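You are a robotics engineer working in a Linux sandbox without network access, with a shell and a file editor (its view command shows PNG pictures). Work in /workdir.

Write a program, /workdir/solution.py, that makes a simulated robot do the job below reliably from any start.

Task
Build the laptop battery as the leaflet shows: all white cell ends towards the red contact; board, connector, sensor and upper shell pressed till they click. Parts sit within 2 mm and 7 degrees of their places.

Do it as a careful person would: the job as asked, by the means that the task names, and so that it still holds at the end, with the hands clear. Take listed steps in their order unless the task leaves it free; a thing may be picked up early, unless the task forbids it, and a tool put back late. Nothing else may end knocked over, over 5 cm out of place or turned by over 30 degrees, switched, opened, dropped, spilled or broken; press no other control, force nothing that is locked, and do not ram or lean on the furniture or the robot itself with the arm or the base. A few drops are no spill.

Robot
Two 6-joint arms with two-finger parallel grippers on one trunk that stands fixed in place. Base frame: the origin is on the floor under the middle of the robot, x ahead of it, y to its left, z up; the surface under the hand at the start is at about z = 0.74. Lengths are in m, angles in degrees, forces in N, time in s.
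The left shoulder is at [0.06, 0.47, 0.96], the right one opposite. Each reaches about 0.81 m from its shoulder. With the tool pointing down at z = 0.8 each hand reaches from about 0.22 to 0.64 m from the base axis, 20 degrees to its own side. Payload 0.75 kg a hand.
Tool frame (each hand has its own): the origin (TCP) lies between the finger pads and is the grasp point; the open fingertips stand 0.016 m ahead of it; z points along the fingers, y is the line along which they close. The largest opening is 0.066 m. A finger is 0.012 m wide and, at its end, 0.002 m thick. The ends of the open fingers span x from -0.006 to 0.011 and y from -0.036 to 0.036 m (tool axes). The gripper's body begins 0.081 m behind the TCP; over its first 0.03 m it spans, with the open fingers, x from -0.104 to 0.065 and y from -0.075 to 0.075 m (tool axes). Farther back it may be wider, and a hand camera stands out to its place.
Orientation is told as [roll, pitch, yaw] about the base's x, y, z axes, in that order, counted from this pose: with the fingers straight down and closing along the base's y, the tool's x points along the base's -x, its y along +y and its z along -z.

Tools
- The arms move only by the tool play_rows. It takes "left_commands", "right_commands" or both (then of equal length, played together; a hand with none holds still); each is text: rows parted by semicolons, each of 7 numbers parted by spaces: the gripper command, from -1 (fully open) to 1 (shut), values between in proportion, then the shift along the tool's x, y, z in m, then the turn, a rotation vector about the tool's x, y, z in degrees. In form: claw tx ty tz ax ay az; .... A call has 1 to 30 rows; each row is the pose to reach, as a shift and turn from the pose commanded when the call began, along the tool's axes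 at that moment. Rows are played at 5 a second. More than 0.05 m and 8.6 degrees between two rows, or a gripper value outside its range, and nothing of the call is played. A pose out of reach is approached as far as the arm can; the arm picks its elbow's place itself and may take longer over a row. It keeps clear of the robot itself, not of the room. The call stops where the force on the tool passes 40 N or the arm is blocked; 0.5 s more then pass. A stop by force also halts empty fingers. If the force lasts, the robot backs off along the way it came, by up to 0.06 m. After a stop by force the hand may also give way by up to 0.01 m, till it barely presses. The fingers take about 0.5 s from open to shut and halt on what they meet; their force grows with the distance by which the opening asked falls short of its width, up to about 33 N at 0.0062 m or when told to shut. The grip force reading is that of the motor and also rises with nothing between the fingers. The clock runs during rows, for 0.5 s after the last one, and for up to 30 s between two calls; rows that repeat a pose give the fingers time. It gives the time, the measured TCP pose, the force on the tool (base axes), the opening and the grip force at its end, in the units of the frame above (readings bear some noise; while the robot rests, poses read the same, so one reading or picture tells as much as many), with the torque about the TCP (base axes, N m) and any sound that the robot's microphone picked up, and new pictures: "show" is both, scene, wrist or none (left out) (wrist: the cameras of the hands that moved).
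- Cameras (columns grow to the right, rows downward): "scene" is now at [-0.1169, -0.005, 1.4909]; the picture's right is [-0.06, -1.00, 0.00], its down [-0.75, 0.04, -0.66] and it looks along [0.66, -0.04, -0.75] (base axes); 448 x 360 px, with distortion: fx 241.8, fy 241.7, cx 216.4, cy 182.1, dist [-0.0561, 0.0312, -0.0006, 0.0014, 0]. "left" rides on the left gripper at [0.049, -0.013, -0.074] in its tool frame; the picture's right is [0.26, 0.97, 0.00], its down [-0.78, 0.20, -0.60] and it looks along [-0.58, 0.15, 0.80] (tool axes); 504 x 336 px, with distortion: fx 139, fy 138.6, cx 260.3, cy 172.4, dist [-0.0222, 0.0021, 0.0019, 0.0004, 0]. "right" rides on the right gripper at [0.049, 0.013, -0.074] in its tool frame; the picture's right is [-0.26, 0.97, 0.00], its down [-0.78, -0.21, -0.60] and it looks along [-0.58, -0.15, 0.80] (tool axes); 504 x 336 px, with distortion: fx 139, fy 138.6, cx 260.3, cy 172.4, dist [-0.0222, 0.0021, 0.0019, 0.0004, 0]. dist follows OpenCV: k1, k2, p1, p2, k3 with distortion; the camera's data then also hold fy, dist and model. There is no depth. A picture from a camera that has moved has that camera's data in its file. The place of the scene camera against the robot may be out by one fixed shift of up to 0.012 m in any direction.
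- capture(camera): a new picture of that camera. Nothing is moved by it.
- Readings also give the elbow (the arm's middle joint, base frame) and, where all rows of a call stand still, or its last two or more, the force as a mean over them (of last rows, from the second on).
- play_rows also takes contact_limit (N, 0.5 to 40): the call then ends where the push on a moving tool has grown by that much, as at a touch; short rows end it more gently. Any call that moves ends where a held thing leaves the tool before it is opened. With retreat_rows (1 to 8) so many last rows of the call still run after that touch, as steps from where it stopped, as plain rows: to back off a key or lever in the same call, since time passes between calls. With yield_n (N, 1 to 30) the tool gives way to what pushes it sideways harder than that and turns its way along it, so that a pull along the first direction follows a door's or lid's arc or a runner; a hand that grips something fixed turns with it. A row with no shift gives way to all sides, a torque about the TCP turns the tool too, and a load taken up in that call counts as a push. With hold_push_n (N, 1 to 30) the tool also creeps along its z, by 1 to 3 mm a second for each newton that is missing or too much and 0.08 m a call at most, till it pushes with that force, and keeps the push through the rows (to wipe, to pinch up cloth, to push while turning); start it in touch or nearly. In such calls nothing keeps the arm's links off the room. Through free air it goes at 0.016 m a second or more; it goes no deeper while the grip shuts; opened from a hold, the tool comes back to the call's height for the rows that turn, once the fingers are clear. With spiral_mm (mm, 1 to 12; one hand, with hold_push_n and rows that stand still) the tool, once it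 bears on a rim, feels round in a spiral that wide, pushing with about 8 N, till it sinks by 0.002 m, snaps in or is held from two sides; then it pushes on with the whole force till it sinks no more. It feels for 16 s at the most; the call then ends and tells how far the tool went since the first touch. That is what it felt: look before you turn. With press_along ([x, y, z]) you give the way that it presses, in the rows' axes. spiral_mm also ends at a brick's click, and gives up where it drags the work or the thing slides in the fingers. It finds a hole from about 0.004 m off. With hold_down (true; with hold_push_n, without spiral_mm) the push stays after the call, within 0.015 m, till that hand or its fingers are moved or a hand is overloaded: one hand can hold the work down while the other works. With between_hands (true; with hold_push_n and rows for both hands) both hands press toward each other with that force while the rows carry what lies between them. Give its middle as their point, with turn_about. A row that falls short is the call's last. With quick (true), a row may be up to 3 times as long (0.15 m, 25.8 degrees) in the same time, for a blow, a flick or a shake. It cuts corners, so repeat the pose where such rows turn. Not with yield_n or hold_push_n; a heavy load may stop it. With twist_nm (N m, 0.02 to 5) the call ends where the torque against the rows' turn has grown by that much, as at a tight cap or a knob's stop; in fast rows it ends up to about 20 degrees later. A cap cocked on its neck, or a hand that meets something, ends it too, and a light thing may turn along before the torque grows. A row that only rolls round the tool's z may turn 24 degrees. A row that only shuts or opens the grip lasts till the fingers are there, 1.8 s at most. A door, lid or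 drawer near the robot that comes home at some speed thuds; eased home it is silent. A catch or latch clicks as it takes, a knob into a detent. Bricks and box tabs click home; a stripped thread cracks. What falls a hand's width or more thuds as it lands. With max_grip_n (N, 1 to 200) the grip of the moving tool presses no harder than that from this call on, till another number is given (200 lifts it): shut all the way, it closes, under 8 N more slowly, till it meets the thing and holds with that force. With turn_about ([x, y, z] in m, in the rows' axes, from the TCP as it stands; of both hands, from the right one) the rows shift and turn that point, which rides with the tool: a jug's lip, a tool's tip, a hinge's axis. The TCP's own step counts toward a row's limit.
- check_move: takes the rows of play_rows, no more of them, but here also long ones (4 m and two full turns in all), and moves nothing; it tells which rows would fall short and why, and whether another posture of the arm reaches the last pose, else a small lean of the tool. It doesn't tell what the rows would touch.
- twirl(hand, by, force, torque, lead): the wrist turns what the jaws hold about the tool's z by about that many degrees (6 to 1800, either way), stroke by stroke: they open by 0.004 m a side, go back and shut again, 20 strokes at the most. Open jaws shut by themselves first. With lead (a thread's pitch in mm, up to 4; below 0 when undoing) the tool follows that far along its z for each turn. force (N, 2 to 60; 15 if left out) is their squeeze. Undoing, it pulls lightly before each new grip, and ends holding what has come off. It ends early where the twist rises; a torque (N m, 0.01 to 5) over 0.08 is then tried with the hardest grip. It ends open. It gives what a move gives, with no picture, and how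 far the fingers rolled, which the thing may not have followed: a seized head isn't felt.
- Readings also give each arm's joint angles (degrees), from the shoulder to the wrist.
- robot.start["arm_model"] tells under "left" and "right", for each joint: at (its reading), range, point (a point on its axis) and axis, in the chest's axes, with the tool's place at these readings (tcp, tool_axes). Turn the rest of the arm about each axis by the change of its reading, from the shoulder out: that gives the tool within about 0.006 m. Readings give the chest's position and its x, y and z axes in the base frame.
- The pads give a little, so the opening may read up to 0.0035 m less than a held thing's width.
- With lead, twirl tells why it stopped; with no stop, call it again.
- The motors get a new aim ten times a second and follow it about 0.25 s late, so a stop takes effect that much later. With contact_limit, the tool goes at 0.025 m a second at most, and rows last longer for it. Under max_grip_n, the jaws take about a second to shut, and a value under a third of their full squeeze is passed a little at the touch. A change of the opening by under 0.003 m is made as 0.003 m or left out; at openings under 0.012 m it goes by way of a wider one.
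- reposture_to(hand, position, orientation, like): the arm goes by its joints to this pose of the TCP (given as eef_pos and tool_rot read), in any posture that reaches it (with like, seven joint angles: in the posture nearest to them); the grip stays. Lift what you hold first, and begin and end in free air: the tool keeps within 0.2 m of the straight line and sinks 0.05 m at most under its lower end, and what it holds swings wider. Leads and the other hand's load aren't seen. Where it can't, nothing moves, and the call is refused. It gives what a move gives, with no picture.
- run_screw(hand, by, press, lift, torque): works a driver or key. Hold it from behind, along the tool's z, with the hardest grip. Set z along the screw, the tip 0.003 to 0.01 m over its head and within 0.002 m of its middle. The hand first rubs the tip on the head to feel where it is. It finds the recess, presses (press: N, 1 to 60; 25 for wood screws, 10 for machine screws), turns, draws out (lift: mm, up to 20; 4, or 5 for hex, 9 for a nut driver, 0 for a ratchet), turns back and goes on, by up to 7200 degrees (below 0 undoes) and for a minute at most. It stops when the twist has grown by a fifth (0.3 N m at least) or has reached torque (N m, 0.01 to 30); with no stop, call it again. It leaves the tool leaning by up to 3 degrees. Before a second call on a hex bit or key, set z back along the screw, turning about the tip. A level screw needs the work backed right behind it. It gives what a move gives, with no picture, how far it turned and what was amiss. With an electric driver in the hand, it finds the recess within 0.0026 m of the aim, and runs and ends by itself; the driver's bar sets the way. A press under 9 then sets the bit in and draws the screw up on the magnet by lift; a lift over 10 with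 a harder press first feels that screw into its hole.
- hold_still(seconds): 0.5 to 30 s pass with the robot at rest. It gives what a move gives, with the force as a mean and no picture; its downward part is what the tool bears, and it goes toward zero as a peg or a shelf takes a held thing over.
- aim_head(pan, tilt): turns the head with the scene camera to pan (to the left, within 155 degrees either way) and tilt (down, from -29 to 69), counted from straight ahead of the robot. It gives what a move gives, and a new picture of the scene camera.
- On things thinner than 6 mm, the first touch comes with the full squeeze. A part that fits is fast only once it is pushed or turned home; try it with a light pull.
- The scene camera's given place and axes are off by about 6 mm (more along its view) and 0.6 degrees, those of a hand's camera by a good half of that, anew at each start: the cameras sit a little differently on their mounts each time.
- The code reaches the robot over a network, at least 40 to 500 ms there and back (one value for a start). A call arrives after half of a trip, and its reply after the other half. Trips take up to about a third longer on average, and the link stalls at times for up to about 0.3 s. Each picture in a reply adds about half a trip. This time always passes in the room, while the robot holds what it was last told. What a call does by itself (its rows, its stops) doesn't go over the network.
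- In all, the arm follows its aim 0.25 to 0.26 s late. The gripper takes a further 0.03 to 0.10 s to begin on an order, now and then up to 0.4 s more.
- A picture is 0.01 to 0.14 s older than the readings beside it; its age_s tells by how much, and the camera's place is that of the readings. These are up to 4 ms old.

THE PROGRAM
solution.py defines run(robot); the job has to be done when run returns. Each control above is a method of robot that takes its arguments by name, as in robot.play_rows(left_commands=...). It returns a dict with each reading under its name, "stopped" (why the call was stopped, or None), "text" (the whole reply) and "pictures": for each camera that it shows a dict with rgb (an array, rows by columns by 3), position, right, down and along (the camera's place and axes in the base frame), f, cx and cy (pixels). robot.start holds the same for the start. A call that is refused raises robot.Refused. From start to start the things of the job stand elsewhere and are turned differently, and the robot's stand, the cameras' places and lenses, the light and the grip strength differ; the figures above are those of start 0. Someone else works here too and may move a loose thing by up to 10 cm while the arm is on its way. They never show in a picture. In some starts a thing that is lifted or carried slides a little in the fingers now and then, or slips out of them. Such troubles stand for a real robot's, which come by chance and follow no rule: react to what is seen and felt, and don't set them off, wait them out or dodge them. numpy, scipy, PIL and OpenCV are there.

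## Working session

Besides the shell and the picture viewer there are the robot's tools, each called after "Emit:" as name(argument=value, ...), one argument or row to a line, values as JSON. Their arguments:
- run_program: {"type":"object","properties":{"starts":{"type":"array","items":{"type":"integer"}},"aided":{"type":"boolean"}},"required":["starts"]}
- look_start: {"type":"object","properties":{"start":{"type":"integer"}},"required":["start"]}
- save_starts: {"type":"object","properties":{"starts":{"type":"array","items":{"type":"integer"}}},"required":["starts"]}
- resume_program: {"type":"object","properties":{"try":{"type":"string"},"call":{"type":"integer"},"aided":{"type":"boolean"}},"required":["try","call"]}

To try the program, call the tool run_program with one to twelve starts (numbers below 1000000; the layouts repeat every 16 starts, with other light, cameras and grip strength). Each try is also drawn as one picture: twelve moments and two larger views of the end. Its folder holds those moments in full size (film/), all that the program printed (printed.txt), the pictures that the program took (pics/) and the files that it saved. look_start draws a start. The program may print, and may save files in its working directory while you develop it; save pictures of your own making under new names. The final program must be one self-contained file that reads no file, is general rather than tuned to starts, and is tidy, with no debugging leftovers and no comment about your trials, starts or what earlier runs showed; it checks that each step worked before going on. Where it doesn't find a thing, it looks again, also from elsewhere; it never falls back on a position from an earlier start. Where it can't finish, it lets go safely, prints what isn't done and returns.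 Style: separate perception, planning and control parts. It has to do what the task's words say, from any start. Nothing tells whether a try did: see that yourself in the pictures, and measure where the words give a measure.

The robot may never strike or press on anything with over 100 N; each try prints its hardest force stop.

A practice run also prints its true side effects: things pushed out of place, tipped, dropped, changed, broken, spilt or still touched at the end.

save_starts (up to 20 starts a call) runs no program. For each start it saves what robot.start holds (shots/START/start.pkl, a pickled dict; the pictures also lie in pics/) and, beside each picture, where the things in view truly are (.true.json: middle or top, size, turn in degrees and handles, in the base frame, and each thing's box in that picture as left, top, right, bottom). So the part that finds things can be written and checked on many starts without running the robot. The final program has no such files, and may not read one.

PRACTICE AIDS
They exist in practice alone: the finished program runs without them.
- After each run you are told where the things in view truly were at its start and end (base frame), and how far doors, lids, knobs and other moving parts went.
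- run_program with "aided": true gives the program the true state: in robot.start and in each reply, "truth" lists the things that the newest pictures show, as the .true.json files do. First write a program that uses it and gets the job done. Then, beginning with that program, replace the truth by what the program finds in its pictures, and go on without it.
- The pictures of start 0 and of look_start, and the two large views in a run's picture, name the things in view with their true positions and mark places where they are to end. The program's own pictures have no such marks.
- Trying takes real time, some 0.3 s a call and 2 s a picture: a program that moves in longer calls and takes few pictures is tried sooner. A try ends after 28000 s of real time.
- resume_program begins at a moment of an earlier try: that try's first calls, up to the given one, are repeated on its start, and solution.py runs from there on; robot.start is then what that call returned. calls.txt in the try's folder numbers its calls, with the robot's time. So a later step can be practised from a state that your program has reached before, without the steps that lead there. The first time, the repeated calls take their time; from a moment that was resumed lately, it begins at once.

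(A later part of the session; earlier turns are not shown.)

```bash
cd /workdir; for f in runs/031_*/log.txt; do echo == $f; grep -v "fit \|truth" $f | grep "TRIAL\|FLIP\|flipped\|TROUBLE\|STOPPED\|found\|ERROR\|MEET" | cut -c1-170; done
```

```text
== runs/031_start184/log.txt
[32 108] found minus contact (1.23,408,-250,755) (0.53,325,195,755) (0.23,520,278,749) (0.2,490,295,749) (-0.2,315,235,749)
[32 108] found bridge contact (1.12,470,-248,755) (0.92,408,-298,754) (0.31,335,155,755) (0.25,325,148,755) (0.21,340,145,755) (0.17,355,205,755)
[32 108] found plus contact (0.81,472,-295,755) (0.5,418,-362,749) (0.12,455,-288,755) (0.59,420,-410,749) (0.05,495,-302,755)
[32 108] found control board (0.99,292,-272,743) (-0.26,345,-269,743) (-0.5,244,-243,743) (-0.83,318,-244,743) (-0.95,271,-233,743)
[32 108] found connector (1.7,348,-180,743) (-0.5,515,418,743) (-0.54,618,435,743) (-0.77,245,68,743) (-1,310,-142,747)
[32 108] found heat sensor (0.84,595,-170,743) (0.34,432,-410,743) (-0.07,335,-275,743) (-0.11,250,-258,743) (-0.2,310,-270,743)
[32 108] found battery cell (1.56,269,72,749) (1.35,319,119,749) (1.24,291,-11,749) (1.07,448,108,749) (1.03,314,216,749) (1.02,604,218,749) (0.25,430,89,749) (-0.25,623,
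[32 108] found upper battery shell (1.83,544,-20,748) (-0.07,717,-197,748) (-0.15,715,-196,748) (-0.42,684,29,748) (-0.52,761,203,748)
[107 294] === FLIP IT
[144 373] TROUBLE there is no room for the upper battery shell
[145 375] TROUBLE there is no room for the upper battery shell
[146 378] TROUBLE there is no room for the upper battery shell
[147 380] TROUBLE there is no room for the upper battery shell
[148 383] TROUBLE there is no room for the upper battery shell
[149 385] TROUBLE there is no room for the upper battery shell
[150 388] TROUBLE there is no room for the upper battery shell
[151 390] TROUBLE there is no room for the upper battery shell
[152 392] TROUBLE there is no room for the upper battery shell
[153 395] TROUBLE there is no room for the upper battery shell
[154 398] flipped None
== runs/031_start186/log.txt
[32 94] found minus contact (1.04,395,-140,755) (0.48,570,375,749) (0.12,565,35,749) (0.11,565,65,749) (0.1,568,8,749)
[32 94] found bridge contact (1.71,460,-140,755) (1.2,392,-188,753) (-0.02,438,-150,755) (0.29,408,290,755) (-0.24,438,-130,755) (0.14,430,292,755)
[32 94] found plus contact (1.08,458,-188,755) (-0.07,438,-195,755) (-0.14,438,-175,755) (-0.15,475,-180,755) (0.03,478,-258,749)
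[32 94] found control board (1.17,322,-100,743) (-0.45,314,-156,743) (-0.51,288,-96,743) (-0.52,447,-379,743) (-0.55,332,-51,743)
[32 94] found connector (1.57,332,-10,743) (-0.09,630,528,743) (-0.13,552,518,743) (-0.48,295,-75,743) (-1,435,-32,747)
[32 94] found heat sensor (1.66,342,40,743) (0.15,318,-85,743) (0.13,318,-118,743) (0.04,315,-58,743) (-0.04,320,-145,743)
[32 94] found battery cell (1.54,417,-41,749) (1.5,393,193,749) (1.47,357,97,749) (1.31,420,272,754) (1.22,308,244,749) (1.21,371,154,749) (-0.06,387,182,749) (-0.62,439,
[32 94] found upper battery shell (1.92,610,48,748) (0.04,733,219,748) (-0,793,263,748) (-0.25,714,326,748) (-0.29,676,321,748)
[46 159] TRIAL off 4.1 down 0.2 left [0.0 59.4 -1.5] [0.0 -0.3 -0.9]
[59 174] TRIAL off -5.7 down 3.5 left [0.0 71.3 -1.5] [0.0 -0.3 -0.9]
[71 189] TRIAL off -7.4 down 0.8 left [0.0 71.3 -1.5] [0.0 -0.3 -0.9]
[87 208] TRIAL off 5.7 down 1.5 left [0.0 59.4 -1.5] [0.0 -0.3 -0.9]
[98 220] === FLIP IT
[124 266] TROUBLE there is no room for the upper battery shell
[125 268] TROUBLE there is no room for the upper battery shell
[126 270] TROUBLE there is no room for the upper battery shell
[127 272] TROUBLE there is no room for the upper battery shell
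[128 275] TROUBLE there is no room for the upper battery shell
[129 277] TROUBLE there is no room for the upper battery shell
[130 279] TROUBLE there is no room for the upper battery shell
[131 281] TROUBLE there is no room for the upper battery shell
[132 283] TROUBLE there is no room for the upper battery shell
[133 285] TROUBLE there is no room for the upper battery shell
[134 287] flipped None
== runs/031_start188/log.txt
[32 108] found minus contact (1.1,352,-242,755) (0.33,550,278,749) (0.31,525,-88,749) (0.2,520,292,749) (-0.46,418,-240,755)
[32 108] found bridge contact (1.11,418,-232,755) (0.97,360,-290,754) (0.41,448,155,755) (-0.11,440,-238,755) (0.27,455,148,755) (0.26,438,142,755)
[32 108] found plus contact (1.16,422,-280,755) (0.61,450,-410,749) (0.05,438,-268,755) (-0.01,402,-275,755) (0.47,450,-362,749)
[32 108] found control board (0.73,371,-41,743) (-0.46,430,-482,743) (-0.67,488,-467,743) (-1,434,-467,743) (-1,380,-90,747)
[32 108] found connector (1.39,352,-195,744) (-0.24,610,428,743) (-0.34,550,408,743) (-0.79,648,435,743) (-1,442,100,747)
[32 108] found heat sensor (1.04,602,-218,743) (-0.05,368,-25,743) (-0.07,390,-82,743) (-0.17,360,-2,743) (-0.36,380,-55,743)
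[32 108] found battery cell (1.59,520,173,754) (1.39,308,-11,749) (1.36,339,68,749) (1.35,286,143,749) (1.2,463,119,750) (1.04,693,184,749) (-0.29,684,161,749) (-0.53,296
[32 108] found upper battery shell (1.88,576,-25,748) (0.01,734,93,748) (-0.22,711,-32,748) (-0.29,661,-11,748) (-0.29,735,-236,748)
[42 158] TRIAL off 7.8 down 2.1 right [0.0 -35.7 -1.5] [0.0 0.3 -0.9]
[63 189] TRIAL off -4.8 down 0.9 right [0.0 -35.7 -1.5] [0.0 0.2 -1.0]
[90 227] TRIAL off 6.3 down 2.1 right [0.0 -47.6 -1.5] [0.0 0.2 -1.0]
[108 252] === FLIP IT
[140 322] TROUBLE there is no room for the upper battery shell
[141 324] TROUBLE there is no room for the upper battery shell
[142 327] TROUBLE there is no room for the upper battery shell
[143 329] TROUBLE there is no room for the upper battery shell
[144 332] TROUBLE there is no room for the upper battery shell
[145 334] TROUBLE there is no room for the upper battery shell
[146 336] TROUBLE there is no room for the upper battery shell
[147 339] TROUBLE there is no room for the upper battery shell
[148 341] TROUBLE there is no room for the upper battery shell
[149 344] TROUBLE there is no room for the upper battery shell
[150 347] flipped None
== runs/031_start189/log.txt
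[31 96] found minus contact (1.37,390,-195,754) (0.38,520,-12,749) (0.36,538,295,749) (0.35,520,18,749) (0.26,302,255,749)
[31 96] found bridge contact (1.23,455,-208,755) (1.2,382,-242,755) (0,405,-238,755) (-0.28,478,-202,755) (0.12,435,138,754) (-0.42,438,-192,755)
[31 96] found plus contact (1.26,445,-255,755) (0.67,435,-398,749) (0.51,435,-352,749) (-0.12,430,-242,755) (-0.15,465,-250,755)
[31 96] found control board (0.9,536,-196,744) (-0.21,508,-146,743) (-0.29,558,-240,748) (-0.46,536,-147,743) (-0.48,412,-467,743)
[31 96] found connector (1.11,612,-242,744) (-0.21,518,428,743) (-0.87,638,450,743) (-1,480,-168,747) (-1,358,240,747)
[31 96] found heat sensor (1.28,382,-58,743) (0.34,450,-398,743) (0.07,550,-205,745) (-0.02,568,-230,748) (-0.04,528,-180,744)
[31 96] found battery cell (1.38,307,-51,749) (1.35,304,53,749) (1.13,407,143,751) (1.06,591,112,749) (0.61,306,238,750) (-0.39,303,79,749) (-0.65,311,32,749) (-0.7,312,-
[31 96] found upper battery shell (1.83,560,-28,748) (0.09,740,-157,748) (-0.08,558,32,748) (-0.1,672,106,748) (-0.13,727,251,748)
[42 141] TRIAL off -5.9 down 2.7 right [0.0 -47.6 -1.5] [0.0 0.3 -0.9]
[64 168] TRIAL off -4.7 down 2.7 right [0.0 -47.6 -1.5] [0.0 0.3 -0.9]
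[86 193] TRIAL off -7.8 down 3.0 right [0.0 -35.7 -1.5] [0.0 0.3 -0.9]
[105 213] TROUBLE the upper battery shell is not where it was seen
[124 269] found upper battery shell (0.7,550,-62,748) (0.08,508,58,748) (0.08,445,262,748) (-0.08,495,-15,748) (-0.09,505,22,748)
[125 282] TROUBLE the upper battery shell is not where it was seen
[144 335] found upper battery shell (0.22,532,-45,748) (0.21,442,260,748) (-0.05,550,-130,748) (-0.16,502,48,748) (-0.19,452,333,748)
[151 355] TROUBLE the upper battery shell is not where it was seen
[178 430] found upper battery shell (0.34,545,-48,748) (0.14,485,-65,750) (-0.04,488,-18,748) (-0.06,505,32,748) (-0.07,507,107,750)
[185 453] TROUBLE the upper battery shell is not where it was seen
[209 526] found upper battery shell (0.06,495,-102,748) (0.05,540,-50,748) (0,485,-20,750) (-0,485,52,750) (-0.25,490,-58,748)
[230 594] found upper battery shell (0.24,530,-45,748) (-0.07,485,-42,759) (-0.1,548,-128,748) (-0.1,485,45,759) (-0.1,438,260,748)
[231 612] TROUBLE the upper battery shell is not where it was seen
[236 627] TROUBLE the left hand has touched something
[260 698] found upper battery shell (-0.04,530,-45,748) (-0.05,502,30,748) (-0.25,441,93,759) (-0.27,485,-5,750) (-0.28,490,-70,748)
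[279 764] found upper battery shell (0.07,488,-75,748) (-0.03,798,-68,748) (-0.04,438,260,748) (-0.08,550,-130,748) (-0.17,532,-48,748)
[279 764] ERROR Traceback (most recent call last):
== runs/031_start191/log.txt
[32 97] found minus contact (1.14,355,-128,755) (0.46,532,52,749) (0.46,555,380,749) (0.4,622,388,749) (0.3,530,80,749)
[32 97] found bridge contact (1.13,422,-122,755) (1.12,358,-172,753) (0.29,482,262,755) (0.29,508,310,755) (0.24,510,300,755) (0.2,492,265,755)
[32 97] found plus contact (0.79,420,-170,753) (-0.14,440,-160,755) (-0.32,400,-160,755) (-0.32,400,-180,755) (-0.01,460,-248,749)
[32 97] found control board (0.88,497,-278,743) (-0.53,518,-289,743) (-0.6,494,-222,743) (-0.68,521,-231,743) (-0.7,534,-278,743)
[32 97] found connector (1.6,300,-20,743) (-0.24,462,-492,743) (-1,465,-75,747) (-1,520,140,747) (-1,520,88,747)
[32 97] found heat sensor (0.52,362,-52,743) (0.26,468,-258,743) (0.02,490,-288,743) (-0,502,-235,743) (-0.1,482,-312,743)
[32 97] found battery cell (1.58,354,128,749) (1.4,364,20,749) (1.32,471,238,751) (1.09,627,231,749) (1.01,527,289,751) (0.96,599,323,749) (-0.56,394,22,749) (-0.6,350,15
[32 97] found upper battery shell (1.63,568,64,748) (-0.07,775,-121,748) (-0.08,466,380,748) (-0.09,734,105,748) (-0.55,706,-116,748)
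[90 272] === FLIP IT
[117 329] TROUBLE there is no room for the upper battery shell
[118 331] TROUBLE there is no room for the upper battery shell
[119 333] TROUBLE there is no room for the upper battery shell
[120 335] TROUBLE there is no room for the upper battery shell
[121 337] TROUBLE there is no room for the upper battery shell
[122 339] TROUBLE there is no room for the upper battery shell
[123 342] TROUBLE there is no room for the upper battery shell
[124 344] TROUBLE there is no room for the upper battery shell
[125 346] TROUBLE there is no room for the upper battery shell
[126 348] TROUBLE there is no room for the upper battery shell
[127 350] flipped None
== runs/031_start192/log.txt
[32 110] found minus contact (1.17,360,-232,755) (0.36,588,175,755) (0.34,618,288,749) (0.24,600,-108,749) (0.2,510,295,749)
[32 110] found bridge contact (1.44,422,-235,755) (0.9,352,-280,754) (0.18,445,-245,755) (-0.1,445,-225,755) (0.12,438,215,753) (-0.4,402,-245,755)
[32 110] found plus contact (0.81,425,-282,755) (0.68,442,-410,749) (0.04,442,-295,755) (0.49,442,-360,749) (-0.1,402,-270,755)
[32 110] found control board (0.8,365,-309,744) (-0.56,404,-331,743) (-0.63,414,-289,749) (-0.93,366,-339,743) (-1,310,-300,747)
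[32 110] found connector (1.66,300,-122,743) (-0.15,448,-600,743) (-0.37,512,422,743) (-0.46,632,435,743) (-0.47,590,430,743)
[32 110] found heat sensor (1,652,-172,743) (0.09,320,-312,744) (0.05,380,-302,745) (0.05,350,-308,744) (-0.08,410,-302,745)
[32 110] found battery cell (1.29,654,81,749) (1.29,452,187,753) (1.28,296,168,749) (1.23,324,27,749) (1.2,349,-48,749) (1.14,615,177,749) (0.14,639,178,749) (0.08,613,20
[32 110] found upper battery shell (1.67,582,-59,748) (0.03,779,109,748) (-0.07,767,-112,748) (-0.13,576,15,748) (-0.59,746,-227,748)
[34 148] TRIAL off -4.9 down 2.2 right [0.0 -83.2 -1.5] [0.0 0.3 -0.9]
[51 178] TRIAL off -7.3 down 0.2 right [0.0 -83.2 -1.5] [0.0 0.3 -0.9]
[67 202] TRIAL off -7.7 down 3.4 right [0.0 -71.3 -1.5] [0.0 0.3 -0.9]
[81 229] TRIAL off 7.3 down 1.0 right [0.0 -47.6 -1.5] [0.0 0.3 -0.9]
[91 246] TRIAL off 5.6 down 1.4 right [0.0 -47.6 -1.5] [0.0 0.3 -0.9]
[99 257] === FLIP IT
[129 323] TROUBLE there is no room for the upper battery shell
[130 326] TROUBLE there is no room for the upper battery shell
[131 328] TROUBLE there is no room for the upper battery shell
[132 331] TROUBLE there is no room for the upper battery shell
[133 333] TROUBLE there is no room for the upper battery shell
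[134 336] TROUBLE there is no room for the upper battery shell
[143 357] flipped True
[146 370] TROUBLE the upper battery shell is not where it was seen
[163 431] found upper battery shell (0.93,542,-28,748) (0.9,452,-40,759) (-0.09,500,-22,748) (-0.1,502,52,748) (-0.2,508,-102,748)
[180 490] TROUBLE the upper battery shell is not where it was seen
[203 560] found upper battery shell (0.85,450,-40,759) (0.62,528,-28,748) (0.16,485,-112,759) (0.09,492,25,748) (0.03,485,-35,759)
[214 602] TROUBLE the fingers have not got the upper battery shell
[219 623] TROUBLE the upper battery shell is not where it was seen
[241 689] found upper battery shell (0.86,450,-38,759) (0.86,530,-28,748) (0.22,600,58,748) (0.15,495,28,748) (0.12,485,-80,750)
[241 689] TROUBLE the upper battery shell is out of reach
[261 767] found upper battery shell (0.91,532,-28,748) (0.4,448,-38,759) (0.14,492,25,748) (0.12,482,-78,759) (0.08,482,-20,759)
[336 980] TROUBLE the fingers do not get to the upper battery shell
[341 994] TROUBLE the upper battery shell is not where it was seen
[368 1072] found upper battery shell (1,460,-108,750) (0.13,507,-2,750) (-0.1,408,-158,750) (-0.18,461,-46,750) (-0.18,511,-149,759)
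== runs/031_start193/log.txt
[32 103] found minus contact (1.15,390,-120,755) (0.58,450,-135,755) (0.19,528,35,749) (0.09,530,105,749) (-0.36,578,-10,749)
[32 103] found bridge contact (1.35,382,-168,753) (1.16,452,-125,755) (0.07,475,-138,755) (-0.11,432,-112,755) (0.31,350,230,755) (0.1,365,238,755)
[32 103] found plus contact (0.95,448,-175,755) (-0.05,465,-168,755) (0.33,452,-312,749) (-0.18,430,-162,755) (0.29,445,-268,749)
[32 103] found control board (1.05,598,-128,745) (-0.34,648,-140,743) (-0.42,633,-168,743) (-0.52,420,-384,743) (-0.57,545,-113,749)
[32 103] found connector (1.69,305,-190,743) (-0.28,452,-505,743) (-0.46,542,505,743) (-0.78,438,-82,747) (-1,468,-85,747)
[32 103] found heat sensor (1.4,290,0,743) (0.33,458,-315,743) (0.12,558,-108,747) (0.11,635,-152,743) (0.08,610,-138,745)
[32 103] found battery cell (1.45,305,277,749) (1.4,352,263,755) (1.39,285,183,749) (1.34,344,119,749) (1.33,367,6,749) (1.05,656,173,749) (-0.41,289,300,749) (-0.49,304,
[32 103] found upper battery shell (1.71,568,48,748) (-0.16,704,252,748) (-0.21,751,206,748) (-0.21,566,114,748) (-0.46,745,209,748)
[35 145] TRIAL off 7.1 down 0.9 left [0.0 59.4 -1.5] [0.0 -0.3 -0.9]
[47 159] TROUBLE the upper battery shell is not where it was seen
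[61 205] found upper battery shell (0.31,545,10,748) (0.17,452,338,748) (-0.28,500,70,748) (-0.33,502,-38,748) (-0.51,769,225,748)
[62 218] TROUBLE the upper battery shell is not where it was seen
[75 268] found upper battery shell (0.42,515,10,748) (0.16,490,-30,759) (0.11,442,342,748) (-0.03,490,90,759) (-0.06,552,-8,748)
[81 289] TROUBLE the upper battery shell is not where it was seen
[104 362] found upper battery shell (0.33,542,8,748) (0.11,492,30,750) (0.09,500,-22,748) (-0.02,455,335,748) (-0.2,495,72,748)
[105 377] TROUBLE the upper battery shell is not where it was seen
[128 447] found upper battery shell (0.1,490,42,750) (-0.2,448,335,748) (-0.29,500,-25,748) (-0.32,741,186,748) (-0.55,482,-49,750)
[130 468] TROUBLE the upper battery shell is not where it was seen
[153 537] found upper battery shell (0.01,450,332,748) (-0.04,492,70,759) (-0.07,542,12,748) (-0.13,495,-20,748) (-0.51,476,160,750)
[173 606] found upper battery shell (1.01,510,50,748) (-0.16,542,412,748) (-0.45,701,232,748) (-0.5,401,188,750) (-0.6,386,137,748)
== runs/031_start196/log.txt
[32 98] found minus contact (0.98,365,-38,755) (0.55,288,205,749) (0.29,518,488,749) (0.28,578,495,749) (0.27,600,492,749)
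[32 98] found bridge contact (1.14,430,-35,752) (0.78,368,-85,753) (-0.15,455,-25,755) (-0.21,455,-45,755) (0.04,565,282,749) (-0.05,552,195,749)
[32 98] found plus contact (0.73,430,-82,754) (0.43,425,-148,749) (-0.28,410,-72,755) (-0.28,412,-92,755) (-0.44,450,-72,755)
[32 98] found control board (0.92,479,-166,743) (-0.39,535,-156,743) (-0.64,430,-173,743) (-0.87,524,-182,743) (-0.92,400,-270,743)
[32 98] found connector (1.5,378,200,743) (-0.38,428,-388,743) (-1,492,-128,747) (-1,398,-130,747) (-1,342,320,747)
[32 98] found heat sensor (1.52,435,-8,747) (0.17,498,-160,743) (0.1,468,-172,743) (-0.06,522,-150,743) (-0.06,432,-270,743)
[32 98] found battery cell (1.39,259,349,749) (1.3,591,265,749) (1.29,338,298,749) (1.24,564,58,749) (1.23,593,181,749) (1.19,577,356,749) (0.05,567,170,749) (-0.05,569,2
[32 98] found upper battery shell (1.52,297,150,748) (0.24,794,142,748) (-0.2,675,301,748) (-0.33,723,254,748) (-0.52,674,87,748)
[34 132] TRIAL off 3.9 down 0.0 left [0.0 0.0 -1.5] [0.0 0.0 -1.0]
[47 149] TRIAL off 7.2 down 0.6 left [0.0 0.0 -1.5] [0.0 0.0 -1.0]
[57 160] FLIPPED
[58 162] TROUBLE the upper battery shell is not where it was seen
[74 214] found upper battery shell (0.86,295,138,748) (0.31,258,195,748) (0.31,745,78,748) (0.01,415,448,748) (-0.2,365,198,748)
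== runs/031_start197/log.txt
[32 101] found minus contact (0.72,355,-172,754) (0.47,530,340,749) (0.45,500,52,749) (0.23,505,25,749) (0.07,515,-8,749)
[32 101] found bridge contact (1.32,352,-220,751) (1.29,420,-172,755) (-0.12,445,-182,755) (0.22,550,-20,749) (0.18,450,202,755) (0.07,448,212,755)
[32 101] found plus contact (1.11,418,-220,755) (0.59,432,-352,749) (-0.03,400,-210,755) (-0.26,400,-230,755) (-0.37,440,-210,755)
[32 101] found control board (0.81,339,-54,743) (-0.53,412,-420,743) (-1,382,-80,747) (-1,295,-25,747) (-1,362,-30,747)
[32 101] found connector (1.5,315,-252,743) (-0.24,440,-538,743) (-0.44,628,510,743) (-0.85,492,60,743) (-1,500,290,747)
[32 101] found heat sensor (1.34,385,-130,746) (0.34,445,-348,743) (-0.1,370,-85,743) (-0.28,350,-62,743) (-0.59,310,-20,743)
[32 101] found battery cell (1.52,318,34,749) (1.41,297,140,749) (1.38,463,238,753) (1.25,458,168,749) (1.17,630,169,749) (1.13,646,294,749) (-0.2,490,183,753) (-0.25,478
[32 101] found upper battery shell (1.66,559,-2,748) (-0.13,567,114,748) (-0.23,769,95,748) (-0.24,718,189,748) (-0.42,709,94,748)
[34 136] TROUBLE the upper battery shell is not where it was seen
[51 185] found upper battery shell (1.84,638,-46,748) (0.04,342,320,748) (-0.01,442,308,748) (-0.06,682,-60,748) (-0.28,478,-65,750)
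[84 264] TRIAL off 3.7 down 0.4 left [0.0 107.0 -1.5] [0.0 -0.6 -0.8]
[95 278] TRIAL off 4.9 down 3.7 left [0.0 107.0 -1.5] [0.0 -0.6 -0.8]
[106 290] === FLIP IT
[126 332] TROUBLE there is no room for the upper battery shell
[127 334] TROUBLE there is no room for the upper battery shell
[128 336] TROUBLE there is no room for the upper battery shell
[129 339] TROUBLE there is no room for the upper battery shell
[130 341] TROUBLE there is no room for the upper battery shell
[131 343] TROUBLE there is no room for the upper battery shell
[132 345] TROUBLE there is no room for the upper battery shell
[133 348] TROUBLE there is no room for the upper battery shell
[134 350] TROUBLE there is no room for the upper battery shell
[135 352] TROUBLE there is no room for the upper battery shell
[136 354] flipped None
== runs/031_start211/log.txt
[31 97] found minus contact (1.19,385,-140,755) (0.1,542,-18,749) (0.03,548,65,749) (-0.03,545,12,749) (-0.67,562,-152,762)
[31 97] found bridge contact (1.23,452,-132,755) (0.77,388,-190,751) (0.03,470,-120,755) (-0.01,472,-140,755) (-0.29,428,-145,755) (-0.39,428,-125,755)
[31 97] found plus contact (0.97,455,-180,755) (-0.08,475,-188,755) (0.38,452,-260,749) (-0.19,470,-168,755) (-0.2,435,-172,755)
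[31 97] found control board (0.92,642,-127,743) (-0.2,652,-81,743) (-0.32,672,-164,743) (-0.38,631,-184,743) (-0.43,621,-89,743)
[31 97] found connector (1.43,302,-22,743) (-0.04,608,532,743) (-0.28,530,515,743) (-1,618,-162,747) (-1,472,-82,747)
[31 97] found heat sensor (1.38,322,-215,743) (0.15,640,-148,743) (0.12,642,-175,743) (0.11,638,-115,743) (0.1,638,-85,743)
[31 97] found battery cell (1.48,309,100,749) (1.35,374,158,749) (1.25,298,200,749) (1.24,298,158,749) (1.19,382,96,749) (1.17,361,-11,749) (1.08,603,201,749) (0.11,285,1
[31 97] found upper battery shell (1.69,590,52,748) (0.37,808,149,748) (-0.1,694,231,748) (-0.15,748,144,748) (-0.24,747,137,748)
[50 155] TRIAL off -6.7 down 4.0 left [0.0 83.2 -1.5] [0.0 -0.3 -0.9]
[72 180] TRIAL off 6.8 down 4.0 left [0.0 83.2 -1.5] [0.0 -0.3 -0.9]
[94 214] TRIAL off -7.1 down 0.7 right [0.0 -107.0 -1.5] [0.0 0.5 -0.9]
[105 226] === FLIP IT
[151 311] flipped True
[157 325] TROUBLE the upper battery shell is not where it was seen
[167 344] STOPPED stopped in row 13 (right hand): the force on the tool passed its limit at 68 N (the readings are from after the stop); the commanded pose is now the mea
[167 344] TROUBLE the right arm was stopped
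[171 350] STOPPED stopped in row 7 (right hand): the force on the tool passed its limit at 40 N (the readings are from after the stop); the commanded pose is now the meas
[173 352] STOPPED stopped in row 3 (right hand): the force on the tool passed its limit at 48 N (the readings are from after the stop); the commanded pose is now the meas
[173 352] TROUBLE the right arm was stopped
[199 402] found upper battery shell (0.53,460,60,750) (0.34,565,-235,748) (-0.1,490,-312,748) (-0.25,558,-295,748) (-0.25,645,-290,748)
[313 623] TROUBLE the upper battery shell is not in its place
[336 685] found upper battery shell (0.69,580,-235,748) (-0.05,610,-280,748) (-0.21,470,55,750) (-0.26,578,-270,748) (-0.28,530,-282,748)
[344 709] TROUBLE the upper battery shell is not where it was seen
[370 774] found upper battery shell (0.16,562,-242,748) (-0.18,468,55,750) (-0.2,565,-288,748) (-0.2,492,-312,748) (-0.23,374,151,748)
[382 805] TROUBLE the upper battery shell is not where it was seen
[406 872] found upper battery shell (-0.01,580,-232,748) (-0.03,448,168,759) (-0.14,468,55,750) (-0.22,498,-312,748) (-0.23,552,-285,748)
[425 937] found upper battery shell (0.32,468,55,750) (0.28,565,-245,748) (-0.12,610,-280,748) (-0.18,756,264,748) (-0.19,488,-312,748)
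[426 957] TROUBLE the upper battery shell is not where it was seen
[428 964] ERROR Traceback (most recent call last):
== runs/031_start226/log.txt
[32 98] found minus contact (1.11,335,-290,755) (0.3,542,230,749) (-0.24,352,-280,755) (0.22,490,-2,749) (0.14,505,-150,749)
[32 98] found bridge contact (1.45,400,-290,755) (1.09,335,-340,753) (0.14,422,-300,755) (0.06,420,-280,755) (-0.01,378,-300,755) (0.23,618,-78,749)
[32 98] found plus contact (0.94,400,-338,755) (0.73,445,-452,749) (0.55,445,-405,749) (-0.08,382,-328,755) (-0.09,418,-328,755)
[32 98] found control board (0.91,531,-411,743) (-0.57,422,-524,743) (-0.57,519,-357,749) (-0.58,577,-432,743) (-0.71,441,-493,743)
[32 98] found connector (1.72,632,-208,743) (-0.19,518,368,743) (-0.24,542,355,743) (-0.31,598,378,743) (-0.45,638,372,743)
[32 98] found heat sensor (1.43,310,-42,743) (0.37,458,-458,743) (0.12,525,-398,743) (0.08,542,-425,743) (0.05,555,-448,743)
[32 98] found battery cell (1.4,346,-163,749) (1.37,668,144,749) (1.33,286,143,749) (1.32,365,-61,749) (1.23,630,-38,749) (1.19,401,60,749) (-0.33,388,-52,749) (-0.49,338
[32 98] found upper battery shell (1.75,537,-67,748) (-0.21,743,-260,748) (-0.3,768,63,748) (-0.31,691,-120,748) (-0.57,456,30,748)
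[34 135] TRIAL off 8.0 down 3.3 right [0.0 -23.8 -1.5] [0.0 0.2 -1.0]
[47 153] TRIAL off -5.5 down 3.3 right [0.0 -23.8 -1.5] [0.0 0.2 -1.0]
[58 169] TRIAL off -4.8 down 1.9 right [0.0 -35.7 -1.5] [0.0 0.2 -1.0]
[71 186] TRIAL off 4.6 down 0.9 right [0.0 -35.7 -1.5] [0.0 0.2 -1.0]
[87 207] TRIAL off -7.2 down 2.0 right [0.0 -23.8 -1.5] [0.0 0.2 -1.0]
[99 222] === FLIP IT
[107 237] TROUBLE the fingers do not get to the upper battery shell
[138 299] TROUBLE there is no room for the upper battery shell
[139 301] TROUBLE there is no room for the upper battery shell
[140 304] TROUBLE there is no room for the upper battery shell
[141 306] TROUBLE there is no room for the upper battery shell
[142 308] TROUBLE there is no room for the upper battery shell
[143 311] TROUBLE there is no room for the upper battery shell
[144 313] TROUBLE there is no room for the upper battery shell
[145 315] TROUBLE there is no room for the upper battery shell
[146 317] TROUBLE there is no room for the upper battery shell
[147 320] flipped None
== runs/031_start235/log.txt
[33 110] found minus contact (0.84,398,-118,754) (0.48,582,375,749) (0.42,558,318,755) (0.26,580,415,749) (0.12,545,-5,749)
[33 110] found bridge contact (1.77,468,-128,754) (1.07,390,-165,753) (-0.17,442,-115,755) (0.25,602,230,755) (-0.36,488,-120,755) (0.14,612,242,755)
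[33 110] found plus contact (0.92,455,-172,754) (-0.15,435,-178,755) (-0.26,478,-168,755) (-0.35,440,-160,755) (-0.41,478,-188,755)
[33 110] found control board (0.9,636,-134,743) (-0.28,681,-107,743) (-0.33,591,-164,749) (-0.44,614,-178,746) (-0.49,664,-83,743)
[33 110] found connector (1.73,418,172,743) (-0.33,568,518,743) (-0.95,542,52,743) (-1,448,110,747) (-1,488,-82,747)
[33 110] found heat sensor (0.65,348,-278,743) (0.36,495,-312,743) (0.15,665,-100,743) (0.12,622,-140,745) (0.05,605,-160,746)
[33 110] found battery cell (1.46,430,101,749) (1.27,395,-14,749) (1.19,347,103,749) (1.09,326,292,749) (1.03,700,327,749) (0.99,644,218,749) (-0.48,310,304,749) (-0.52,4
[33 110] found upper battery shell (1.73,586,60,748) (0.01,832,23,748) (-0.13,583,117,748) (-0.46,533,27,748) (-0.51,529,169,748)
[34 144] TROUBLE the upper battery shell is not where it was seen
[46 186] found upper battery shell (1.92,648,45,748) (-0.14,536,195,750) (-0.22,490,332,748) (-0.38,562,-12,748) (-0.38,205,205,748)
[72 274] TRIAL off 4.8 down 1.4 left [0.0 35.7 -1.5] [0.0 -0.3 -0.9]
[80 286] === FLIP IT
[88 302] STOPPED stopped in row 5 (left hand): the held thing left the tool; the commanded pose is now the measured one
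[88 302] TROUBLE the left arm was stopped
[92 309] flipped None
[101 340] found upper battery shell (1.32,590,74,748) (0.77,492,58,750) (-0.04,528,0,750) (-0.11,540,38,748) (-0.33,574,139,748)
```

```bash
cd /workdir; for s in 196 189 193; do echo == $s; grep "TRIAL\|LID \|miss\|FLIP" runs/031_start$s/log.txt | cut -c1-200; done; cat src/h_handle.py
```

```text
== 196
[34 132] TRIAL off 3.9 down 0.0 left [0.0 0.0 -1.5] [0.0 0.0 -1.0]
[39 139] miss [0.2 -0.0 0.3]
[40 139]    LID at goal [296.0 150.0 747.0] yaw 78.0 tilt 0 tip [292.9 150.1 745.0] gap 65.0 F 5
[42 141]    LID shut [293.0 150.0 747.0] yaw 78.0 tilt 0 tip [292.8 150.0 744.9] gap 54.8 F 5
[45 144]    LID back [293.0 150.0 747.0] yaw 78.0 tilt 0 tip [292.0 148.4 785.2] gap 62.9 F 7
[47 149] TRIAL off 7.2 down 0.6 left [0.0 0.0 -1.5] [0.0 0.0 -1.0]
[51 155] miss [-0.3 0.3 -0.2]
[52 155]    LID at goal [310.0 146.0 768.0] yaw 78.0 tilt 90 tip [286.0 151.8 744.8] gap 65.8 F 3
[54 157]    LID shut [281.0 153.0 769.0] yaw 78.0 tilt 98 tip [284.3 152.3 743.7] gap 3.5 F 6
[57 160]    LID back [276.0 153.0 772.0] yaw 78.0 tilt 105 tip [283.1 152.6 782.5] gap 11.6 F 8
[57 160] FLIPPED
== 189
[42 141] TRIAL off -5.9 down 2.7 right [0.0 -47.6 -1.5] [0.0 0.3 -0.9]
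[47 148] miss [-0.9 0.5 -0.3]
[48 148]    LID at goal [560.0 -26.0 747.0] yaw -91.0 tilt 0 tip [557.0 -75.9 743.0] gap 65.0 F 23
[50 150]    LID shut [559.0 -24.0 747.0] yaw -92.0 tilt 0 tip [557.4 -75.1 743.5] gap 55.0 F 23
[53 153]    LID back [559.0 -24.0 747.0] yaw -92.0 tilt 0 tip [557.6 -89.1 781.1] gap 63.0 F 25
[64 168] TRIAL off -4.7 down 2.7 right [0.0 -47.6 -1.5] [0.0 0.3 -0.9]
[69 175] miss [-1.3 0.8 -0.2]
[70 175]    LID at goal [558.0 -24.0 747.0] yaw -92.0 tilt 0 tip [554.1 -74.5 742.5] gap 63.0 F 6
[72 177]    LID shut [556.0 -24.0 747.0] yaw -93.0 tilt 0 tip [553.5 -74.2 741.5] gap 54.9 F 8
[75 180]    LID back [556.0 -24.0 747.0] yaw -93.0 tilt 0 tip [554.9 -87.7 780.6] gap 62.9 F 24
[86 193] TRIAL off -7.8 down 3.0 right [0.0 -35.7 -1.5] [0.0 0.3 -0.9]
[93 201] miss [-1.3 3.6 1.3]
[94 201]    LID at goal [578.0 -26.0 769.0] yaw -94.0 tilt 97 tip [547.6 -64.3 741.1] gap 65.8 F 9
[96 203]    LID shut [544.0 -24.0 768.0] yaw -89.0 tilt 86 tip [547.6 -63.3 741.6] gap 12.6 F 6
[99 206]    LID back [545.0 -24.0 768.0] yaw -89.0 tilt 90 tip [543.2 -73.9 779.6] gap 20.6 F 24
== 193
[35 145] TRIAL off 7.1 down 0.9 left [0.0 59.4 -1.5] [0.0 -0.3 -0.9]
[42 154] miss [-2.7 1.9 -10.3]
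[43 154]    LID at goal [565.0 41.0 767.0] yaw -91.0 tilt 57 tip [581.0 103.5 756.0] gap 65.8 F 20
[46 157]    LID back [545.0 41.0 768.0] yaw -96.0 tilt 90 tip [574.3 119.8 775.3] gap 65.0 F 25
# ======================================================================================
# Control: looking round, and handling parts
# ======================================================================================

class Rig:
    """Both arms and the bench, with the moves through free air and the looks at the table."""

    def __init__(self, robot):
        self.robot, self.bench, self.ear = robot, Bench(), Ear()
        self.arms = [Arm(robot, side, self.ear) for side in ("left", "right")]
        self.arms[1].other, self.arms[0].other = self.arms
        self.planner = Planner(self.bench, self.arms)

    def travel(self, arm, goal, **how):
        if not self.planner.crowded(goal):
            return arm.run(self.planner.route(arm, goal), **how)
        above = self.planner.raised(arm, arm.calibration.posture(goal), 100)
        arm.run(self.planner.route(arm, arm.calibration.tool(above)))
        return arm.creep(goal, **how)

    def descend(self, arm, goal, **how):
        return arm.creep(goal, **how) if self.planner.crowded(goal) else arm.move(goal, 15, **how)

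    @staticmethod
    def parked(arm):
        return pointing([300, 380 * arm.sign, 1000], -30 * arm.sign)

    def park(self, arm):
        if distance(arm.tool, self.parked(arm))[0] > 40:
            self.travel(arm, self.parked(arm))

    def make_way(self, arm):
        self.park(arm.other)

    def scene(self):
        return View(self.robot.capture(camera="scene")["pictures"]["scene"])

    def get_ready(self):
        """Find the lower shell, learn how the hands and their cameras truly sit, and find the parts."""
        bench = self.bench
        for arm in self.arms:
            self.park(arm)
        scene = self.scene()
        score, bench.shell = find_shell(scene)
        for pan in 0, 25, -25:
            if score < 0.6:
                scene = View(self.robot.aim_head(pan=pan, tilt=52)["pictures"]["scene"])
                score, bench.shell = find_shell(scene)
        if score < 0.6:
            raise Trouble("the lower shell is not to be seen")
        scene.rgb *= table_gain(scene, bench.shell)
        views = []
        for arm in self.arms:
            wide = self.look_over(arm)
            arm.gain = np.median([table_gain(view, bench.shell) for view in wide], 0)
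            for view in wide:
                view.rgb *= arm.gain
            views += wide + self.calibrate(arm)
            self.park(arm)
        bench.take_stock([view.arm.place(view) for view in views] + [scene], KINDS, True)

    def look_over(self, arm, count=0):
        """Pictures of one half of the table from high up, each time from other places."""
        spots, back, yaw = ((320, 400), (480, 400), (470, 170), (320, 90)), 35 * (count % 2), (0, 35, -35)[count % 3]
        return [self.travel(arm, pointing([x - back, y * arm.sign, 950], yaw), show=True) for x, y in spots]

    def calibrate(self, arm):
        views = []
        for seed in range(3):
            fresh = []
            for goal, opening in zip(self.planner.sights(arm, seed), (OPEN, OPEN, 36, OPEN, 36)):
                arm.opening = opening
                fresh.append(self.travel(arm, goal, show=True))
            calibrate_camera(arm, fresh[:4])
            views = fresh + views
            if self.bench.calibrate(arm, views) < 0.25:
                note("calibrated", arm.side, arm.calibration.x[:15])  #dev
                return views
        raise Trouble("the %s hand's camera does not make out the lower shell" % arm.side)

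    def search(self, kind, count):
        """Look closely where a part was last seen and, if that is not known or has not helped, over the whole table."""
        bench, views, spots = self.bench, [], self.bench.last_seen.get(kind, [])[:1]
        everywhere = count > 0 or not spots
        for arm in self.arms:
            goals = [goal for spot in spots for goal in self.planner.closer_sights(arm, spot)]
            if goals or everywhere:
                self.make_way(arm)
                arm.opening = OPEN
                views += [self.travel(arm, goal, show=True) for goal in goals]
                views += self.look_over(arm, count) if everywhere else []
                self.park(arm)
        scene = self.scene()
        scene.rgb *= table_gain(scene, bench.shell)
        bench.take_stock(views + [scene], [kind], count % 2 == 0 and not spots)

    def look_at_shell(self, count=0):
        """Pictures of the lower shell from close by; the hands take turns at it, the nearer one first."""
        arm, views = self.arms[(count + int(self.bench.shell[1, 3] < 0)) % 2], []
        self.make_way(arm)
        arm.opening = OPEN
        for goal in self.planner.sights(arm, count)[1:4]:
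            views.append(self.travel(arm, goal, show=True))
            self.bench.register(views[-1])
        return views

    def inspect(self):
        """Strike off the seated parts that are not to be seen from any side, and tell whether all are there."""
        missing = [part for part in self.bench.parts if part.place is not None and part.kind not in CONTACTS]
        for count in range(4):
            missing = missing and self.bench.unseen(missing, self.look_at_shell(count))
        for part in missing:
            self.bench.lose(part)
        return not missing


class Handler:
    """Picks parts up, passes them on and sets them down. A step ends early, with nothing amiss,
    where a closer look shows that it has to be planned anew."""

    ROUGH, NEAR = np.array([6, 6, 4, 5, 5, 7.0]), np.array([2, 2, 2, 1.5, 1.5, 2])
    SLIPPED = np.array([1.5, 0.3, 1.0, 2, 3.5, 1.2])

    def __init__(self, rig):
        self.rig, self.bench, self.planner = rig, rig.bench, rig.planner

    def watch(self, part, view, spread=SLIPPED):
        """See that a part is still in the hand, and how."""
        if part.dropped:
            raise Trouble("the %s has slipped out" % part.kind.name)
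        self.bench.locate_held(part, view, spread)

    def sight(self, part, views, spread):
        if not self.bench.locate(part, views, spread):
            self.bench.lose(part)
            raise Trouble("the %s is not where it was seen" % part.kind.name)

    def close_on(self, part, grasp):
        """The last of the way to a part, and the grip."""
        arm, goal = grasp.arm, part.lying @ grasp.tool
        part.tries, part.shaky = part.tries + 1, True
        arm.settle(drawn_back(goal, 11), 1.0)
        arm.move(goal, 5, free=False)
        arm.settle(goal, 1.2, tries=2, free=False)
        miss = arm.miss(goal)
        note("at the grasp", arm.side, miss)  #dev
        if np.linalg.norm(miss) > 4.5:
            arm.mishaps += [goal] if np.linalg.norm(miss) > 8 and not part.holder else []
            raise Trouble("the fingers do not get to the %s" % part.kind.name)
        if miss[2] < -0.8 and not part.holder:
            arm.relax()
        arm.grip(0, 5)
        note("gap %.1f of %.1f" % (arm.gap, grasp.width))  #dev
        if not max(0.45 * grasp.width, grasp.width - 4) < arm.gap < grasp.width + (2.5 if part.kind is LID else 0.5):
            raise Trouble("the fingers have not got the %s" % part.kind.name)
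        part.grasped(arm, grasp.width)

    def look_for_pins(self, part, arm):
        """Look at the connector from the side till it is plain which edge has the pins."""
        for goal in self.planner.side_sights(arm, part):
            if part.undecided:
                arm.opening = OPEN
                self.sight(part, [self.rig.travel(arm, goal, show=True)], self.ROUGH)

    def come_to(self, part, grasp):
        """Bring the open fingers up to a part, and tell whether the grasp still fits it."""
        arm, planned = grasp.arm, part.lying
        if part.kind is CONNECTOR and part.undecided:
            self.look_for_pins(part, arm)
            if distance(planned, part.lying)[1] > 25:
                return False
        arm.opening = max(spread_for(grasp.width), 30)
        views = [self.rig.travel(arm, drawn_back(part.lying @ grasp.tool, 45), show=True)]
        self.sight(part, views, self.ROUGH)
        tips = apply(part.lying @ grasp.tool, finger_cloud(arm.opening))
        for other in self.bench.parts:
            if other is not part and other.place is None and clearance(tips, [(other.kind.solid, other.lying)]) < 8:
                self.bench.locate(other, views, self.ROUGH / 2)
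        if distance(planned, part.lying)[1] > 25 or np.isinf(
                self.planner.stand_cost(arm, part.lying @ grasp.tool[None], spread_for(grasp.width), part, 0.3)[0]):
            return False
        arm.opening, planned = spread_for(grasp.width), part.lying
        views.append(self.rig.descend(arm, drawn_back(planned @ grasp.tool, 15), show=True))
        self.sight(part, views, self.NEAR)
        return distance(planned, part.lying)[1] < 25

    def pick(self, part, grasp):
        if part.tries > 4:
            self.bench.lose(part)
            raise Trouble("the %s cannot be picked up" % part.kind.name)
        part.tries += 1
        self.planner.tried.append(part.lying @ grasp.tool)
        self.rig.make_way(grasp.arm)
        if self.come_to(part, grasp):
            self.close_on(part, grasp)
        self.planner.tried.pop()
        if part.holder:
            self.lift(part)

    def lift(self, part):
        if self.bench.in_shell(part) and part.pose[2, 3] < TABLE_Z + 30 and not self.draw_out(part, 10):
            self.let_go(part)
            raise Trouble("the %s is stuck in the lower shell" % part.kind.name)
        self.watch(part, part.holder.move(shift(0, 0, 24) @ part.holder.tool, 8, show=True))

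    def draw_out(self, part, rise):
        """Lift a part straight off the light lower shell. If that is seen to come along, lower it and
        lift in another way. False if the part does not come free."""
        arm, shell = part.holder, self.bench.shell
        arm.relax()
        start, middle = arm.tool, pose(shell[:3, :3], part.pose[:3, 3])
        if rise < 1.5 or part.kind in (CELL, LID):
            return True
        for pitch, yaw in (0, 0), (0, 2), (0, -2), (6, 0), (-6, 0):
            lifted = about(middle, [0, 0, rise, pitch, 0, yaw]) @ start
            if not self.bench.shell_lifted(arm.bear(lifted, 0.2 * shell[:3, 0], 4, show=True)):
                return True
            note("CAME ALONG", pitch, yaw)  #dev
            arm.move(start, 2, free=False)
        return False

    def hand_over(self, part, giving, taking):
        giver, taker, planned = giving.arm, taking.arm, part.in_hand
        self.rig.park(taker)
        self.watch(part, self.rig.travel(giver, self.planner.meeting(part, giving, taking) @ giving.tool, show=True))
        if np.greater(distance(planned, part.in_hand), (3, 8)).any():
            return
        part.lying, taker.opening = part.pose, max(spread_for(taking.width), 30)
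        self.rig.travel(taker, drawn_back(part.lying @ taking.tool, 70))
        views = []
        for way, spread in (38, [2.5, 3, 1, 1.5, 1.5, 1.5]), (13, [1.5, 1.5, 0.6, 1.2, 1.2, 1.2]):
            views.append(taker.move(drawn_back(part.lying @ taking.tool, way), 15, show=True))
            self.bench.locate_offered(part, views, spread)
            if distance(planned, part.in_hand)[1] > 45:
                return taker.move(drawn_back(taker.tool, 60))
            taker.opening = spread_for(taking.width)
        part.regrasps += 1
        self.close_on(part, taking)
        giver.grip(spread_for(giving.width))
        giver.move(drawn_back(giver.tool, 55), 12)
        self.rig.park(giver)
        self.watch(part, taker.grip(0, 0, show=True))

    def let_go(self, part):
        """Ease off without lifting, open the fingers, draw them off and see where the part stays."""
        arm = part.holder
        with contextlib.suppress(Trouble):
            if part.kind is CELL:
                arm.relax()
            else:
                arm.bear(arm.tool, -1.5 * Z, 1)
        part.released()
        arm.grip(loosened(part.kind, part.width))
        arm.move(drawn_back(arm.tool, 12), 4, free=False)
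        arm.opening = max(arm.opening, 30)
        return arm.move(drawn_back(arm.tool, 16), 8, show=True)

    def set_down(self, part, taking=None):
        arm = part.holder
        spot = self.planner.stopover(part, Grasp(arm, inv(part.in_hand), part.width), taking)[1]
        if spot is None:
            raise Trouble("there is no room for the %s" % part.kind.name)
        self.rig.make_way(arm)
        self.watch(part, self.rig.travel(arm, shift(0, 0, 22) @ spot @ inv(part.in_hand), show=True))
        spot = min((spot @ twin for twin in part.kind.twins), key=lambda T: distance(T, part.pose)[1])
        arm.move(shift(0, 0, 4) @ spot @ inv(part.in_hand), 8)
        arm.bear(spot @ inv(part.in_hand), -2.5 * Z, 4)
        part.regrasps += 1
        self.sight(part, [self.let_go(part)], self.NEAR)

    def touch(self, arm, tool):
        """Bring shut fingertips down on something, and give the pose in which they bear on it."""
        arm.settle(shift(0, 0, 7) @ tool, 1.0)
        for depth in 1.5, 4, 7:
            arm.move(shift(0, 0, -depth) @ tool, 3, free=False)
            if arm.miss(shift(0, 0, -depth) @ tool)[2] < -1.2:
                break
        return arm.tool

    def lift_off(self, arm):
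        arm.relax()
        arm.move(shift(0, 0, 14) @ arm.tool, 5, free=False)
        arm.opening = 36
        return arm.move(drawn_back(arm.tool, 20), 10, show=True)

    def pull_nearer(self, part):
        """Hook the fingertips behind a part that is too far away to be gripped, and draw it nearer."""
        plan = not self.bench.in_shell(part) and self.planner.pull(part)
        if not plan:
            self.bench.lose(part)
            raise Trouble("the %s is out of reach" % part.kind.name)
        arm, tool, way, moved = plan
        note("pull", arm.side, tool[:3, 3], tool[:3, 2], way)  #dev
        self.rig.make_way(arm)
        planned, arm.opening = part.lying, 36
        self.sight(part, [self.rig.travel(arm, drawn_back(shift(0, 0, 12) @ tool, 35), show=True)], self.ROUGH)
        if np.greater(distance(planned, part.lying), (8, 10)).any():
            return
        tool, arm.opening = part.lying @ inv(planned) @ tool, 0
        self.rig.descend(arm, shift(0, 0, 12) @ tool)
        arm.settle(shift(0, 0, 9) @ tool, 1.5)
        arm.move(shift(0, 0, -3) @ tool, 3, free=False)
        arm.bear(shift(way - 4 * Z) @ tool, unit(way) - 0.5 * Z, 18)
        note("pulled", arm.miss(shift(way) @ tool))  #dev
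        part.lying, part.tries = moved, 0
        arm.move(shift(-4 * unit(way)) @ arm.tool, 2, free=False)
        self.sight(part, [self.lift_off(arm)], 1.5 * self.ROUGH)
```

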